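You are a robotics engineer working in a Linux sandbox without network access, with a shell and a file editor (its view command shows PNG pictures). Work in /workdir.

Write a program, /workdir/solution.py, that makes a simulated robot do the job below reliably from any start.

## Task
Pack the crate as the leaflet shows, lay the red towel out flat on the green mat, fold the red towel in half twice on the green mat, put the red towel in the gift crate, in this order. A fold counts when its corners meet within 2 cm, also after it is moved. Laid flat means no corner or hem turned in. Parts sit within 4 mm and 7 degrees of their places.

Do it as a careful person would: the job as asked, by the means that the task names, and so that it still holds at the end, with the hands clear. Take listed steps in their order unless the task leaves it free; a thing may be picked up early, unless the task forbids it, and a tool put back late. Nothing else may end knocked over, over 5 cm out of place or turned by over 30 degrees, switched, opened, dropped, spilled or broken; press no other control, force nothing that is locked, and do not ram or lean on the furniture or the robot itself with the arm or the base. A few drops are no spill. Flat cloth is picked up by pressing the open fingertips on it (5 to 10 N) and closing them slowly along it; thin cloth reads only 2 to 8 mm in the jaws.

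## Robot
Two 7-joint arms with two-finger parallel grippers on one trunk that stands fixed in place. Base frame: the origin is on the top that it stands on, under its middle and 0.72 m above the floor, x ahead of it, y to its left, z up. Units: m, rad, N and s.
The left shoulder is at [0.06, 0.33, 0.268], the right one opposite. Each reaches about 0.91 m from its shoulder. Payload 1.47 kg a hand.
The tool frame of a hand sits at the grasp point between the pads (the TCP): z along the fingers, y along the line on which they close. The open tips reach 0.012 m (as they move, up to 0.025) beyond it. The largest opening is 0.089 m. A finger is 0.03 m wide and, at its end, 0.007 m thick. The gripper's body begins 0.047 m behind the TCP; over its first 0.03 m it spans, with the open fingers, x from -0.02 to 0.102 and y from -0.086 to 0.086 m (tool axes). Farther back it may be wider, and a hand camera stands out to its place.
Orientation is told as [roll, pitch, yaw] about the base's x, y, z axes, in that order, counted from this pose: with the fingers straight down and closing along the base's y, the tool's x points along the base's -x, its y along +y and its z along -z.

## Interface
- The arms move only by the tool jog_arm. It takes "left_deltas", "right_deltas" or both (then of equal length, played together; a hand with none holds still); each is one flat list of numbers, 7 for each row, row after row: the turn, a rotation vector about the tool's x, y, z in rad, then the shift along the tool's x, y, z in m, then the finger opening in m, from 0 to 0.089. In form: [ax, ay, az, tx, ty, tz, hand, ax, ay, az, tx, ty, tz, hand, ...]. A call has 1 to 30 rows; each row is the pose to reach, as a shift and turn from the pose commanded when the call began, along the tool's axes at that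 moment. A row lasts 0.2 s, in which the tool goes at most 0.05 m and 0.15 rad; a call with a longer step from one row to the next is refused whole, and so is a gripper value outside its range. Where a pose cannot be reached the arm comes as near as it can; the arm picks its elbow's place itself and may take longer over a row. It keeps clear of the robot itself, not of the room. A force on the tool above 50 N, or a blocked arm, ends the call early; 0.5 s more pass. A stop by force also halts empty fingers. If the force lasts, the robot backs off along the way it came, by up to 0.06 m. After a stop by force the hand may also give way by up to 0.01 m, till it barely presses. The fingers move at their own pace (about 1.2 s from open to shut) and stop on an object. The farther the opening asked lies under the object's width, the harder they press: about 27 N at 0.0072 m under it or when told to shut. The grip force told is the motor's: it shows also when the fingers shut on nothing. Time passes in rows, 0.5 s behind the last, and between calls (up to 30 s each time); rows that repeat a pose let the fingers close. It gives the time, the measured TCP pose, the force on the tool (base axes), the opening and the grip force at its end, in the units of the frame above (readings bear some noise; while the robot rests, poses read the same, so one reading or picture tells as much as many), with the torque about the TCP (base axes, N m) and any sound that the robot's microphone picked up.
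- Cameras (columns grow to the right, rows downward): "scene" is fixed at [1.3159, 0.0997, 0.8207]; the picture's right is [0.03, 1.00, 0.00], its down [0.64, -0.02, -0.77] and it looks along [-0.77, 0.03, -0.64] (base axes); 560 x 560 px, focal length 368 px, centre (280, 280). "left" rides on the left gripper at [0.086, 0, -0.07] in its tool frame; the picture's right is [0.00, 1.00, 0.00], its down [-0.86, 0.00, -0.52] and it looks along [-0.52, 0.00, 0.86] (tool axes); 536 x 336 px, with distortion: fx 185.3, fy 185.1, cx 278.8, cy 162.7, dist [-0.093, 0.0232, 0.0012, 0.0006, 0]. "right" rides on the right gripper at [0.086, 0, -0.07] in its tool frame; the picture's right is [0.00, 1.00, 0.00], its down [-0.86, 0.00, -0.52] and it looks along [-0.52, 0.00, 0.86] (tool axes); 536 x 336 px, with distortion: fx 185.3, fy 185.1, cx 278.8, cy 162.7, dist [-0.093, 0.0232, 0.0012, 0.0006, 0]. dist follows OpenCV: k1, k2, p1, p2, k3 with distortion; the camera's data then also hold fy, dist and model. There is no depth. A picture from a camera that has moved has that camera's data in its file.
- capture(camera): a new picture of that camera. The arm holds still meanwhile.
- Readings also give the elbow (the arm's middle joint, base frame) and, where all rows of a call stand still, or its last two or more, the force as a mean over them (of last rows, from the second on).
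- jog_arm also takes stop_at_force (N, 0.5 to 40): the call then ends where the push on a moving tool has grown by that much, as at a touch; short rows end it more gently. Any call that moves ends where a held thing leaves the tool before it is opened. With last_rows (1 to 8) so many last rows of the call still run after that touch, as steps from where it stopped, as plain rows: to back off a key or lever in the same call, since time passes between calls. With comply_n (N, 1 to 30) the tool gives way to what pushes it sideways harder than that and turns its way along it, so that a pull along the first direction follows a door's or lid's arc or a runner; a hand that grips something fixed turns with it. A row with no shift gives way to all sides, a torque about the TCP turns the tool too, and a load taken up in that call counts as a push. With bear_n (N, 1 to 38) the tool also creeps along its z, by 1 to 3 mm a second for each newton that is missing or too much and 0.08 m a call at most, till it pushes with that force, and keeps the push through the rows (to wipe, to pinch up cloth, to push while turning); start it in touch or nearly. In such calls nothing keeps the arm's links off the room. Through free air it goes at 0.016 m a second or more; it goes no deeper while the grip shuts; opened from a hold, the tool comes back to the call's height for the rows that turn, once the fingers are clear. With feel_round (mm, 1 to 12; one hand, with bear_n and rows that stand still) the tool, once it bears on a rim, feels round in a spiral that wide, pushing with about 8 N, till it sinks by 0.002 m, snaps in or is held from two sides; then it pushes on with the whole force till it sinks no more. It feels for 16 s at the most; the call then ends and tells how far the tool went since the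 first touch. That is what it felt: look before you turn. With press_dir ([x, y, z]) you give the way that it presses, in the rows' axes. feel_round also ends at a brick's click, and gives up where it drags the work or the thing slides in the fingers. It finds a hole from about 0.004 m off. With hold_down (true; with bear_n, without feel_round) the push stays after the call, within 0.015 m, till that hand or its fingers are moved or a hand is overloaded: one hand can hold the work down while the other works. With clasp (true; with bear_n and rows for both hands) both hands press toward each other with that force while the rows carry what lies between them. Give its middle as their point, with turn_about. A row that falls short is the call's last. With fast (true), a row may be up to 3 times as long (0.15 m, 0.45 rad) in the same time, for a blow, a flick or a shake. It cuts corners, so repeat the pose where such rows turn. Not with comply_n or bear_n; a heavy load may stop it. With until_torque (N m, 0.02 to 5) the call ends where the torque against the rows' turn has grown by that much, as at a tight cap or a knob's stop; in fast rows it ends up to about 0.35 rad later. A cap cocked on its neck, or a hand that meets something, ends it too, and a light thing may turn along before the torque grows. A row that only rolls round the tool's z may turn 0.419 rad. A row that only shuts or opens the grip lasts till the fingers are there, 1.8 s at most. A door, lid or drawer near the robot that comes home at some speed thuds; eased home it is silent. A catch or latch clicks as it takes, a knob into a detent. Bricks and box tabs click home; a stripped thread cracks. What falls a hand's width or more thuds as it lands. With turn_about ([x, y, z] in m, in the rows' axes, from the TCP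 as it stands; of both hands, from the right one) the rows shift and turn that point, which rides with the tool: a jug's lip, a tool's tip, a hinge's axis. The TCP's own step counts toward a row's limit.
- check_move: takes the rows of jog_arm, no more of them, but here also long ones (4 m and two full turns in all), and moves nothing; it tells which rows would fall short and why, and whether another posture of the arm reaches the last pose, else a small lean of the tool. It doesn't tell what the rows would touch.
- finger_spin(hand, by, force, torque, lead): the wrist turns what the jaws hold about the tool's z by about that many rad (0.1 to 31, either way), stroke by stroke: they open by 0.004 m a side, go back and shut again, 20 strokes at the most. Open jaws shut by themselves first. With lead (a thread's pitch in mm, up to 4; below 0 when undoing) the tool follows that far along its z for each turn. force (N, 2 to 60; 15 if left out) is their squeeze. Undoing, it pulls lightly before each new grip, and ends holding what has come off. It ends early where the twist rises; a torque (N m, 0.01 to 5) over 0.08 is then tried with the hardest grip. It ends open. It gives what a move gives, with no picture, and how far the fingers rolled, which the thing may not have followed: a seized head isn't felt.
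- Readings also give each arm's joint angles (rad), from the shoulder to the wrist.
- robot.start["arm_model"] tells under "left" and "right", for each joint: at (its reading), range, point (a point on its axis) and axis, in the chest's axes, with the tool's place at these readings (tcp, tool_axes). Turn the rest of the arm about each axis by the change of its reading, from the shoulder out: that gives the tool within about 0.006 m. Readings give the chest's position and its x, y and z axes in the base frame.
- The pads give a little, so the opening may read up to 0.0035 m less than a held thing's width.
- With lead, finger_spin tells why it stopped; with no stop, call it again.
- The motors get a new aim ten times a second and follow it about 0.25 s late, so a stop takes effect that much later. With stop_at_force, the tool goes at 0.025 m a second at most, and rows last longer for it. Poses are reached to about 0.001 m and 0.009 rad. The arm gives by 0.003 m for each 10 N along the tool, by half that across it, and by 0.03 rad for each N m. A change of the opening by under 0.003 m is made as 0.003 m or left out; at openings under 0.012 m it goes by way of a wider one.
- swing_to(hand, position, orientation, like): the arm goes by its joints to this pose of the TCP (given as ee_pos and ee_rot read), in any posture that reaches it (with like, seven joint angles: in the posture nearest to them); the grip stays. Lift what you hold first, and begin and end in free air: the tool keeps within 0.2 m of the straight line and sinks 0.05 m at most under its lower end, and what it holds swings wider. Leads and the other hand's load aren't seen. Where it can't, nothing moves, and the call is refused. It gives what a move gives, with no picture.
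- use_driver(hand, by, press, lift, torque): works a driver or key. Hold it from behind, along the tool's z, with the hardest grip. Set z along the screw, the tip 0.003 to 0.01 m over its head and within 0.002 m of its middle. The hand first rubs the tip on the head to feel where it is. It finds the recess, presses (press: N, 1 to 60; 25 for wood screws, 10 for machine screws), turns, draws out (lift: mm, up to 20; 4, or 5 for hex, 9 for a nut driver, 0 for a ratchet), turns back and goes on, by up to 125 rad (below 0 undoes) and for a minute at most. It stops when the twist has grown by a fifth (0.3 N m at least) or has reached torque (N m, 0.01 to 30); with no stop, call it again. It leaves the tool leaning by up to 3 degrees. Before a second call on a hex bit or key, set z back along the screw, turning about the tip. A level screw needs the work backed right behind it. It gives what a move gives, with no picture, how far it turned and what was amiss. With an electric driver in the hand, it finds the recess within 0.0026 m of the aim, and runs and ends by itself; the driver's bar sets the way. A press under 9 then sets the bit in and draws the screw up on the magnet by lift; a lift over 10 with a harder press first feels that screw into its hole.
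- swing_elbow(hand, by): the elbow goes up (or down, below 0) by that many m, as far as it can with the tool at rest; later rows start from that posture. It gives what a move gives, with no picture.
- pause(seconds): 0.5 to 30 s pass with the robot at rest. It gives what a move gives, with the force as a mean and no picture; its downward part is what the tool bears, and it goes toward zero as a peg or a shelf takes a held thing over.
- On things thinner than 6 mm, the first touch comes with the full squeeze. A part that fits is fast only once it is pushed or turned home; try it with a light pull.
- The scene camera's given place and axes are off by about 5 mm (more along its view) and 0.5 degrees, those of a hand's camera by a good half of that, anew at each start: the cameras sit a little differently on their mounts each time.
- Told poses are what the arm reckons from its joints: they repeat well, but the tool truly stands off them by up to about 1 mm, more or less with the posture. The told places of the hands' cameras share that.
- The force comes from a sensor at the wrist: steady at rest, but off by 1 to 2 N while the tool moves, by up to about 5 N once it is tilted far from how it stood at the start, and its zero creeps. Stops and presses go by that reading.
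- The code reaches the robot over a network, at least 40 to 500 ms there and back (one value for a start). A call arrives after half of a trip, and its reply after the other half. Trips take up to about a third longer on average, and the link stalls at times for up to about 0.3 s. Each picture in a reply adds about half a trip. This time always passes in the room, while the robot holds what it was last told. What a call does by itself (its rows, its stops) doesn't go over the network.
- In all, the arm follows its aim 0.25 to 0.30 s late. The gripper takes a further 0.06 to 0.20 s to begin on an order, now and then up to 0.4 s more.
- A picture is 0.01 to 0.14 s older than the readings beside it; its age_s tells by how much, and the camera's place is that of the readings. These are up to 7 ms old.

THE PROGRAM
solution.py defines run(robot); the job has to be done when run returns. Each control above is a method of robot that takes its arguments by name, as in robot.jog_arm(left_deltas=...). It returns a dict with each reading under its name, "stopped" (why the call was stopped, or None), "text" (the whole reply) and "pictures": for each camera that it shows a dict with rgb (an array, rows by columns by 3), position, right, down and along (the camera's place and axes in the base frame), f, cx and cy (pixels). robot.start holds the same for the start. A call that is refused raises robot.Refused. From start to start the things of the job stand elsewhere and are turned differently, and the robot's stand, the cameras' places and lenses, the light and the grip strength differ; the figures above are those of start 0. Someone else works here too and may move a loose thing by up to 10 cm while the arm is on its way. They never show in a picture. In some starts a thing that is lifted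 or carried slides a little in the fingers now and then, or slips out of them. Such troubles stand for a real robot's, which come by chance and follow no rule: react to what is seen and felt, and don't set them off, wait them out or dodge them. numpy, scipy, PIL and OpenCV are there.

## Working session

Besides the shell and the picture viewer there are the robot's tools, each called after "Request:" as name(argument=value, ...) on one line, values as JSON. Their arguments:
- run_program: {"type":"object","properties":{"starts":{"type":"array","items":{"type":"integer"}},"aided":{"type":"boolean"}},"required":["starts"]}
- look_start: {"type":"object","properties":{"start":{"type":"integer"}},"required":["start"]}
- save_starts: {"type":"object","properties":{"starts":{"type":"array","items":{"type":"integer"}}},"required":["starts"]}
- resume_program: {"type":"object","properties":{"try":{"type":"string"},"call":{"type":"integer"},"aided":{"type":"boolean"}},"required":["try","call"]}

Start 0 reads:
time_s: 0.0
left_ee_pos: [0.4165, 0.4871, 0.3047]
left_ee_rot: [0.0, 0.0, 0.0]
left_force: [0.0, 0.0, 0.0]
left_ft_torque: [0.0, 0.0, 0.0]
left_gripper_width: 0.0888
left_grip_force: 0.0
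left_joint angles: [-1.045, -0.36, 0.534, 2.126, 0.185, 1.335, 2.559]
left_elbow: [0.053, 0.2639, 0.5579]
right_ee_pos: [0.4485, -0.4284, 0.3002]
right_ee_rot: [0.0, 0.0, 0.004]
right_force: [0.0, 0.0, 0.0]
right_ft_torque: [0.0, 0.0, 0.0]
right_gripper_width: 0.0888
right_grip_force: 0.1
right_joint angles: [-0.871, -0.314, 0.541, 2.105, 0.166, 1.312, 2.744]
right_elbow: [0.05, -0.2759, 0.5607]
chest position: [0.0, -0.0, 0.2678]
chest axes: [[1.0, 0.0, 0.0], [0.0, 1.0, 0.0], [0.0, 0.0, 1.0]]
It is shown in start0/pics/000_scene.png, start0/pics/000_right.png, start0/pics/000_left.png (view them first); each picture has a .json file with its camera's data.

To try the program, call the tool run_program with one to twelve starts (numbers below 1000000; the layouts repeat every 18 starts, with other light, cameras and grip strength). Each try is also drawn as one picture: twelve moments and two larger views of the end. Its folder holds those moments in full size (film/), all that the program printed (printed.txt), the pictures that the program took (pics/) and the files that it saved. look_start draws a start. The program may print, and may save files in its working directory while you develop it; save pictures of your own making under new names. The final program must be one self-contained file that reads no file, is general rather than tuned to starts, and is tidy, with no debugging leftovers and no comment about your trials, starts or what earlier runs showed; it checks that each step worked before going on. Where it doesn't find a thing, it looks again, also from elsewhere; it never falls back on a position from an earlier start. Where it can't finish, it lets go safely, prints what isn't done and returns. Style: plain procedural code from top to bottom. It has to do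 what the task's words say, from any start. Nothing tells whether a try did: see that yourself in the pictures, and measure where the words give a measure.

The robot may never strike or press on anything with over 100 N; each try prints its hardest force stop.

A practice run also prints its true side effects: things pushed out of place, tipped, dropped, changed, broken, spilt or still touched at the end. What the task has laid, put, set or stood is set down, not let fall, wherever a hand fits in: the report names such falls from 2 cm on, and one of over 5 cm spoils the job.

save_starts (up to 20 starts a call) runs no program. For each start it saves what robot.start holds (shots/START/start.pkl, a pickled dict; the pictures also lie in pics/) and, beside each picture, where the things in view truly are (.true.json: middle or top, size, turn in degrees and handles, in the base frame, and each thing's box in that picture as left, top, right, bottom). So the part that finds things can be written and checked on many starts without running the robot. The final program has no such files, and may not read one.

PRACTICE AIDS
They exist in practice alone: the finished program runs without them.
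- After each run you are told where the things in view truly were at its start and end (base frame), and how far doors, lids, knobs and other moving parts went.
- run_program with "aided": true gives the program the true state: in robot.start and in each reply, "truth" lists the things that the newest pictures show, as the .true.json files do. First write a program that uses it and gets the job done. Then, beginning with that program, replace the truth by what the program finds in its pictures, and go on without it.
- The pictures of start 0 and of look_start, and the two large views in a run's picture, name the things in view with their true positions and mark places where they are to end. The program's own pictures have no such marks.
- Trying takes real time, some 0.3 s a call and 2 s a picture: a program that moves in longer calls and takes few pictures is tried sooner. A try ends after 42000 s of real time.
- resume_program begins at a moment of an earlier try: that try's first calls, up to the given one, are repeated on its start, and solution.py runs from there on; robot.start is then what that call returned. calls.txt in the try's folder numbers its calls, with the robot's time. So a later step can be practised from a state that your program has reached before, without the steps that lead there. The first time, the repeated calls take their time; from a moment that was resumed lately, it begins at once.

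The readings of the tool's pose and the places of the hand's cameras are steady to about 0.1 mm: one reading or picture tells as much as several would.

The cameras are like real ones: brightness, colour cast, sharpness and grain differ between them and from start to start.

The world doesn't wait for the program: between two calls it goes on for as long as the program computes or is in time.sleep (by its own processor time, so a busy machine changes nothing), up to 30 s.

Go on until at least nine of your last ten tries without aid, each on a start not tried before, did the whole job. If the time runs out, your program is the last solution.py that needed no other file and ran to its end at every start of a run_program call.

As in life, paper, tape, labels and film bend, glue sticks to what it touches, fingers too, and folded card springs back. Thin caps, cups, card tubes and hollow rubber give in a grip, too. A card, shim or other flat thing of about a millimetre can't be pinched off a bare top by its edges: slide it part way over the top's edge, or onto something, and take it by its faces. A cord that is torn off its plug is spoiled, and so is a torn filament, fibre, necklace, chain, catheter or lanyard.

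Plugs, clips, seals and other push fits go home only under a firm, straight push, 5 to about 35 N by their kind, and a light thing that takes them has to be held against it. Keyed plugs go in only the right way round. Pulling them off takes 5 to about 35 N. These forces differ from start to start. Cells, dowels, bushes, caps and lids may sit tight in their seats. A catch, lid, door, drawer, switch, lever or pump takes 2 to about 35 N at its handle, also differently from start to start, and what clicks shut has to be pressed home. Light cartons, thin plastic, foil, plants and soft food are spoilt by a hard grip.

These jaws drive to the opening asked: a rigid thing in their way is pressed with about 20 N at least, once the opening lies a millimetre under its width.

```bash
cd /workdir && ls -laR . | head -50 && cat start0/pics/*.json
```

```text
.:
total 16
drwxr-xr-x  4 agent agent 4096 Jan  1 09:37 .
drwxr-xr-x 22 root  root  4096 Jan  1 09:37 ..
drwxr-xr-x  2 agent agent 4096 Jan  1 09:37 pics
drwxr-xr-x  3 agent agent 4096 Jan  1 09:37 start0

./pics:
total 8
drwxr-xr-x 2 agent agent 4096 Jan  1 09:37 .
drwxr-xr-x 4 agent agent 4096 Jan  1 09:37 ..

./start0:
total 12
drwxr-xr-x 3 agent agent 4096 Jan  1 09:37 .
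drwxr-xr-x 4 agent agent 4096 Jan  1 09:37 ..
drwxr-xr-x 2 agent agent 4096 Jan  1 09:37 pics

./start0/pics:
total 1044
drwxr-xr-x 2 agent agent   4096 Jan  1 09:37 .
drwxr-xr-x 3 agent agent   4096 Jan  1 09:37 ..
-rw-r--r-- 1 agent agent    272 Jan  1  1970 000_left.json
-rw-r--r-- 1 agent agent 272909 Jan  1  1970 000_left.png
-rw-r--r-- 1 agent agent    274 Jan  1  1970 000_right.json
-rw-r--r-- 1 agent agent 248924 Jan  1  1970 000_right.png
-rw-r--r-- 1 agent agent    197 Jan  1  1970 000_scene.json
-rw-r--r-- 1 agent agent 522632 Jan  1  1970 000_scene.png
{"position": [0.3306, 0.4872, 0.375], "right": [0.0005, 1.0, -0.0012], "down": [0.8565, 0.0003, 0.5163], "along": [0.5163, -0.0012, -0.8565], "f": 185.3, "cx": 278.8, "cy": 162.7, "fy": 185.1, "dist": [-0.093, 0.0232, 0.0012, 0.0006, 0], "model": "radial", "age_s": 0.109}{"position": [0.3613, -0.4288, 0.3714], "right": [-0.0034, 1.0, -0.0011], "down": [0.8557, 0.0035, 0.5176], "along": [0.5176, 0.0008, -0.8557], "f": 185.3, "cx": 278.8, "cy": 162.7, "fy": 185.1, "dist": [-0.093, 0.0232, 0.0012, 0.0006, 0], "model": "radial", "age_s": 0.117}{"position": [1.3159, 0.0997, 0.8207], "right": [0.0337, 0.9994, 0.0], "down": [0.6419, -0.0216, -0.7665], "along": [-0.7661, 0.0258, -0.6422], "f": 368.0, "cx": 280.0, "cy": 280.0, "age_s": 0.135}
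```

View /workdir/start0/pics/000_scene.png

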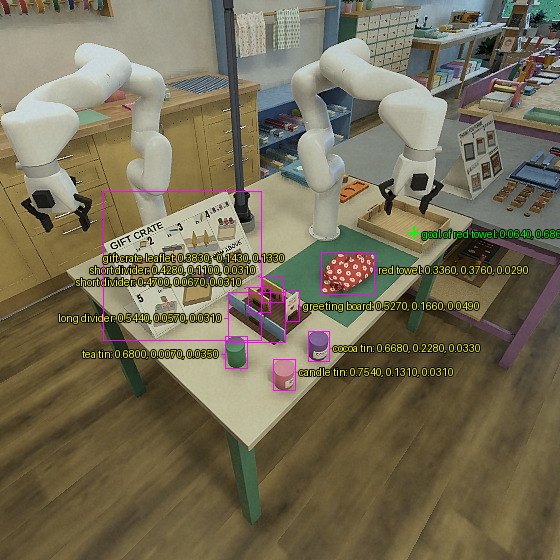

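View /workdir/start0/pics/000_right.png

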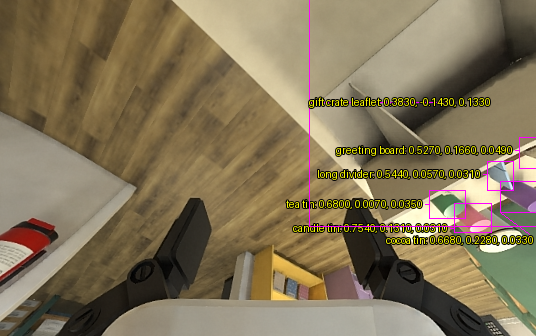

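View /workdir/start0/pics/000_left.png

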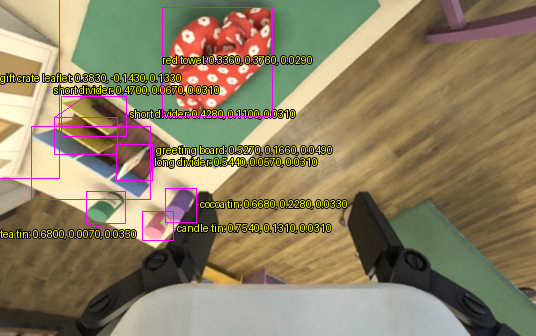

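Request:
save_starts(starts=[0,1,2,3,4,5,6,7,8,9,10,11,12,13,14,15,16,17])

```text
shots/0: start.pkl, pics/000_scene.true.json, pics/000_right.true.json, pics/000_left.true.json
shots/1: start.pkl, pics/000_scene.true.json, pics/000_right.true.json, pics/000_left.true.json
shots/2: start.pkl, pics/000_scene.true.json, pics/000_right.true.json, pics/000_left.true.json
shots/3: start.pkl, pics/000_scene.true.json, pics/000_right.true.json, pics/000_left.true.json
shots/4: start.pkl, pics/000_scene.true.json, pics/000_right.true.json, pics/000_left.true.json
shots/5: start.pkl, pics/000_scene.true.json, pics/000_right.true.json, pics/000_left.true.json
shots/6: start.pkl, pics/000_scene.true.json, pics/000_right.true.json, pics/000_left.true.json
shots/7: start.pkl, pics/000_scene.true.json, pics/000_right.true.json, pics/000_left.true.json
shots/8: start.pkl, pics/000_scene.true.json, pics/000_right.true.json, pics/000_left.true.json
shots/9: start.pkl, pics/000_scene.true.json, pics/000_right.true.json, pics/000_left.true.json
shots/10: start.pkl, pics/000_scene.true.json, pics/000_right.true.json, pics/000_left.true.json
start 11: the simulator could not run this start; take another
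shots/12: start.pkl, pics/000_scene.true.json, pics/000_right.true.json, pics/000_left.true.json
shots/13: start.pkl, pics/000_scene.true.json, pics/000_right.true.json, pics/000_left.true.json
shots/14: start.pkl, pics/000_scene.true.json, pics/000_right.true.json, pics/000_left.true.json
shots/15: start.pkl, pics/000_scene.true.json, pics/000_right.true.json, pics/000_left.true.json
shots/16: start.pkl, pics/000_scene.true.json, pics/000_right.true.json, pics/000_left.true.json
shots/17: start.pkl, pics/000_scene.true.json, pics/000_right.true.json, pics/000_left.true.json
```

```bash
cd /workdir && nproc && free -g && python3 -c "
import sys, numpy, scipy, cv2, PIL; print(sys.version, numpy.__version__, scipy.__version__, cv2.__version__, PIL.__version__)"; pip list 2>/dev/null
```

```text
2
               total        used        free      shared  buff/cache   available
Mem:               3           0           3           0           0           3
Swap:              0           0           0
3.13.15 (main, Aug  5 2026, 12:25:43) [GCC 15.3.0] 2.3.5 1.16.1 4.12.0 12.3.0
```

```bash
cd /workdir && ls -R shots/0 && cat shots/0/pics/000_scene.true.json && echo && python3 -c "
import pickle
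s=pickle.load(open('shots/0/start.pkl','rb'))
for k,v in s.items():
    if k=='pictures':
        for c,p in v.items(): print(c,{a:(b if a!='rgb' else b.shape) for a,b in p.items()})
    else: print(k,':',v)
"
```

```text
shots/0:
pics
start.pkl

shots/0/pics:
000_left.json
000_left.png
000_left.true.json
000_right.json
000_right.png
000_right.true.json
000_scene.json
000_scene.png
000_scene.true.json
{"time_s": 0.0, "things": [{"name": "long divider", "centre": [0.544, 0.057, 0.031], "size": [0.234, 0.004, 0.05], "yaw": -135.0, "tilt": 0, "foot_top_z": [0.006, 0.056], "box": [228, 292, 285, 342]}, {"name": "short divider", "centre": [0.47, 0.067, 0.031], "size": [0.088, 0.004, 0.05], "yaw": -135.0, "tilt": 0, "foot_top_z": [0.006, 0.056], "box": [248, 287, 270, 312]}, {"name": "short divider", "centre": [0.428, 0.11, 0.031], "size": [0.088, 0.004, 0.05], "yaw": -135.0, "tilt": 0, "foot_top_z": [0.006, 0.056], "box": [262, 277, 283, 302]}, {"name": "greeting board", "centre": [0.527, 0.166, 0.049], "size": [0.056, 0.004, 0.085], "yaw": 135.0, "tilt": 0, "foot_top_z": [0.006, 0.091], "box": [285, 291, 299, 321]}, {"name": "tea tin", "centre": [0.68, 0.007, 0.035], "size": [0.053, 0.053, 0.07], "yaw": -120.0, "tilt": 0, "foot_top_z": [0.0, 0.07], "box": [225, 336, 247, 368]}, {"name": "candle tin", "centre": [0.754, 0.131, 0.031], "size": [0.053, 0.053, 0.062], "yaw": 161.0, "tilt": 0, "foot_top_z": [0.0, 0.062], "box": [273, 359, 295, 390]}, {"name": "cocoa tin", "centre": [0.668, 0.228, 0.033], "size": [0.053, 0.053, 0.066], "yaw": 122.0, "tilt": 0, "foot_top_z": [0.0, 0.066], "box": [308, 331, 329, 361]}, {"name": "red towel", "centre": [0.336, 0.376, 0.029], "corners": [[0.262, 0.455, 0.024], [0.393, 0.276, 0.004], [0.435, 0.316, 0.017], [0.306, 0.47, 0.028]], "top_z":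 0.073, "own_corners": [[0.353, 0.35, 0.004], [0.265, 0.429, 0.004], [0.355, 0.317, 0.061], [0.426, 0.28, 0.004]], "lies_open": 0.21, "box": [321, 252, 374, 294]}, {"name": "green mat", "top": [0.29, 0.368, 0.003], "size": [0.456, 0.346], "yaw": 135.0}, {"name": "gift crate", "top": [0.064, 0.686, 0.005], "size": [0.232, 0.185], "yaw": 135.0}, {"name": "gift crate leaflet", "centre": [0.383, -0.143, 0.133], "size": [0.42, 0.193, 0.265], "yaw": 133.0, "tilt": 0, "foot_top_z": [0.0, 0.265], "box": [103, 191, 261, 340]}]}
stopped : None
text : time_s: 0.0
left_ee_pos: [0.4165, 0.4871, 0.3047]
left_ee_rot: [0.0, 0.0, 0.0]
left_force: [0.0, 0.0, 0.0]
left_ft_torque: [0.0, 0.0, 0.0]
left_gripper_width: 0.0888
left_grip_force: 0.0
left_joint angles: [-1.045, -0.36, 0.534, 2.126, 0.185, 1.335, 2.559]
left_elbow: [0.053, 0.2639, 0.5579]
right_ee_pos: [0.4485, -0.4284, 0.3002]
right_ee_rot: [0.0, 0.0, 0.004]
right_force: [0.0, 0.0, 0.0]
right_ft_torque: [0.0, 0.0, 0.0]
right_gripper_width: 0.0888
right_grip_force: 0.1
right_joint angles: [-0.871, -0.314, 0.541, 2.105, 0.166, 1.312, 2.744]
right_elbow: [0.05, -0.2759, 0.5607]
chest position: [0.0, -0.0, 0.2678]
chest axes: [[1.0, 0.0, 0.0], [0.0, 1.0, 0.0], [0.0, 0.0, 1.0]]
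time_s : 0.0
left_ee_pos : [0.4165, 0.4871, 0.3047]
left_ee_rot : [0.0, 0.0, 0.0]
left_force : [0.0, 0.0, 0.0]
left_ft_torque : [0.0, 0.0, 0.0]
left_gripper_width : 0.0888
left_grip_force : 0.0
left_joint angles : [-1.045, -0.36, 0.534, 2.126, 0.185, 1.335, 2.559]
left_elbow : [0.053, 0.2639, 0.5579]
right_ee_pos : [0.4485, -0.4284, 0.3002]
right_ee_rot : [0.0, 0.0, 0.004]
right_force : [0.0, 0.0, 0.0]
right_ft_torque : [0.0, 0.0, 0.0]
right_gripper_width : 0.0888
right_grip_force : 0.1
right_joint angles : [-0.871, -0.314, 0.541, 2.105, 0.166, 1.312, 2.744]
right_elbow : [0.05, -0.2759, 0.5607]
chest position : [0.0, -0.0, 0.2678]
chest axes : [[1.0, 0.0, 0.0], [0.0, 1.0, 0.0], [0.0, 0.0, 1.0]]
scene {'position': array([1.3159, 0.0997, 0.8207]), 'right': array([0.0337, 0.9994, 0.    ]), 'down': array([ 0.6419, -0.0216, -0.7665]), 'along': array([-0.7661,  0.0258, -0.6422]), 'f': 368.0, 'cx': 280.0, 'cy': 280.0, 'age_s': 0.135, 'rgb': (560, 560, 3)}
right {'position': array([ 0.3613, -0.4288,  0.3714]), 'right': array([-0.0034,  1.    , -0.0011]), 'down': array([0.8557, 0.0035, 0.5176]), 'along': array([ 5.176e-01,  8.000e-04, -8.557e-01]), 'f': 185.3, 'cx': 278.8, 'cy': 162.7, 'fy': 185.1, 'dist': array([-0.093 ,  0.0232,  0.0012,  0.0006,  0.    ]), 'model': 'radial', 'age_s': 0.117, 'rgb': (336, 536, 3)}
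left {'position': array([0.3306, 0.4872, 0.375 ]), 'right': array([ 5.0e-04,  1.0e+00, -1.2e-03]), 'down': array([8.565e-01, 3.000e-04, 5.163e-01]), 'along': array([ 0.5163, -0.0012, -0.8565]), 'f': 185.3, 'cx': 278.8, 'cy': 162.7, 'fy': 185.1, 'dist': array([-0.093 ,  0.0232,  0.0012,  0.0006,  0.    ]), 'model': 'radial', 'age_s': 0.109, 'rgb': (336, 536, 3)}
arm_model : {'left': {'at': [-1.04528, -0.35989, 0.53459, 2.12494, 0.18553, 1.33465, 2.55778], 'range': [[-3.05433, 3.05433], [-2.02458, 2.05949], [-3.05433, 3.05433], [-0.05236, 3.15905], [-3.05433, 3.05433], [-1.65806, 3.10669], [-3.05433, 3.05433]], 'point': [[0.06, 0.33, 0.0], [0.06, 0.33, 0.0], [0.0082, 0.2407, 0.2743], [0.0526, 0.2639, 0.2902], [0.3533, 0.4452, 0.2838], [0.3533, 0.4452, 0.2838], [0.4166, 0.487, 0.1867]], 'axis': [[0.0, 0.0, -1.0], [-0.8651, 0.5016, 0.0], [0.1766, 0.3046, -0.9359], [-0.5051, 0.8442, 0.1794], [-0.8113, -0.5354, 0.2349], [-0.5507, 0.8347, 0.0002], [0.0009, 0.0003, 1.0]], 'slides': [False, False, False, False, False, False, False], 'tcp': [0.4165, 0.487, 0.0369], 'tool_axes': [[-1.0, 0.0006, 0.0009], [0.0006, 1.0, -0.0003], [-0.0009, -0.0003, -1.0]]}, 'right': {'at': [-0.87127, -0.31503, 0.54053, 2.10504, 0.16546, 1.31161, 2.74313], 'range': [[-3.05433, 3.05433], [-2.02458, 2.05949], [-3.05433, 3.05433], [-0.05236, 3.15905], [-3.05433, 3.05433], [-1.65806, 3.10669], [-3.05433, 3.05433]], 'point': [[0.06, -0.33, 0.0], [0.06, -0.33, 0.0], [0.0016, -0.2605, 0.2786], [0.0498, -0.2759, 0.2926], [0.3783, -0.3992, 0.279], [0.3783, -0.3992, 0.279], [0.4485, -0.4285, 0.182]], 'axis': [[0.0, 0.0, 1.0], [0.7652, 0.6438, 0.0], [-0.1995, 0.2371, 0.9508], [0.3411, 0.9264, -0.1594], [0.8922, -0.3724, -0.2555], [0.3852, 0.9228, -0.0001], [0.0007, -0.0004, -1.0]], 'slides': [False, False, False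, False, False, False, False], 'tcp': [0.4486, -0.4286, 0.0322], 'tool_axes': [[-1.0, -0.0031, -0.0007], [-0.0031, 1.0, -0.0004], [0.0007, -0.0004, -1.0]]}}
```

```bash
cd /workdir && mkdir -p viz && cat > mont.py <<'E'
import sys, cv2, numpy as np
def mont(ims, cols, out, labels=None):
    h=max(i.shape[0] for i in ims); w=max(i.shape[1] for i in ims)
    rows=(len(ims)+cols-1)//cols
    M=np.zeros((rows*h,cols*w,3),np.uint8)
    for k,i in enumerate(ims):
        i=i.copy()
        if i.ndim==2: i=cv2.cvtColor(i,cv2.COLOR_GRAY2BGR)
        if labels: cv2.putText(i,str(labels[k]),(4,16),0,0.55,(0,255,255),2)
        r,c=divmod(k,cols); M[r*h:r*h+i.shape[0],c*w:c*w+i.shape[1]]=i
    cv2.imwrite(out,M)
E
python3 -c "
import cv2,os
from mont import mont
S=[s for s in range(18) if s!=11]
ims=[cv2.imread(f'shots/{s}/pics/000_scene.png') for s in S]
mont(ims[:9],3,'viz/m0.png',S[:9]); mont(ims[9:],3,'viz/m1.png',S[9:])
"
```

```text
(no output)
```

View /workdir/viz/m0.png

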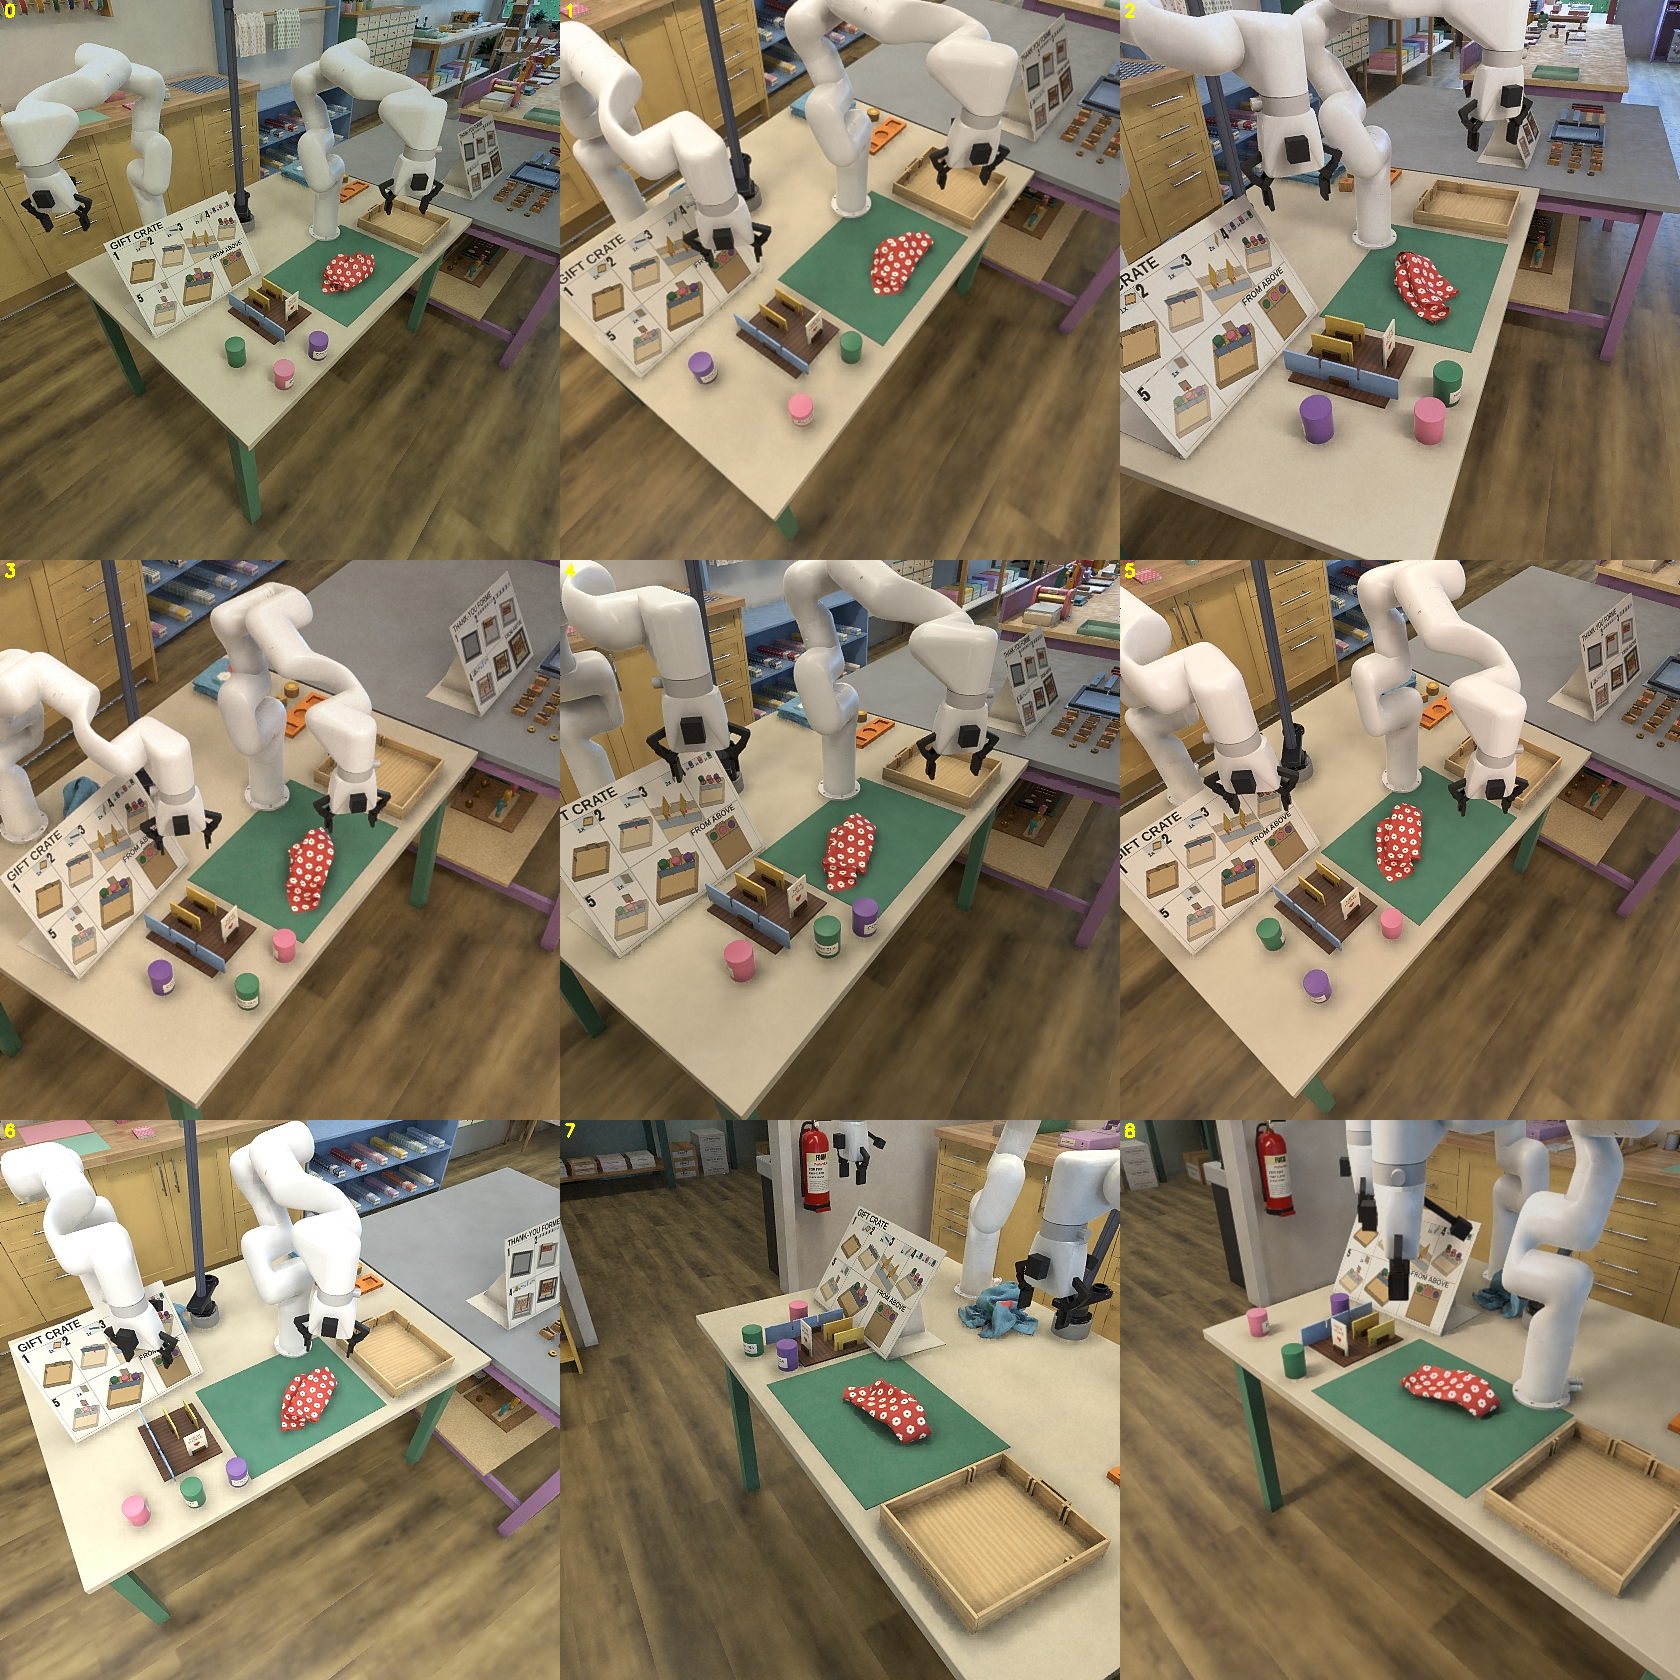

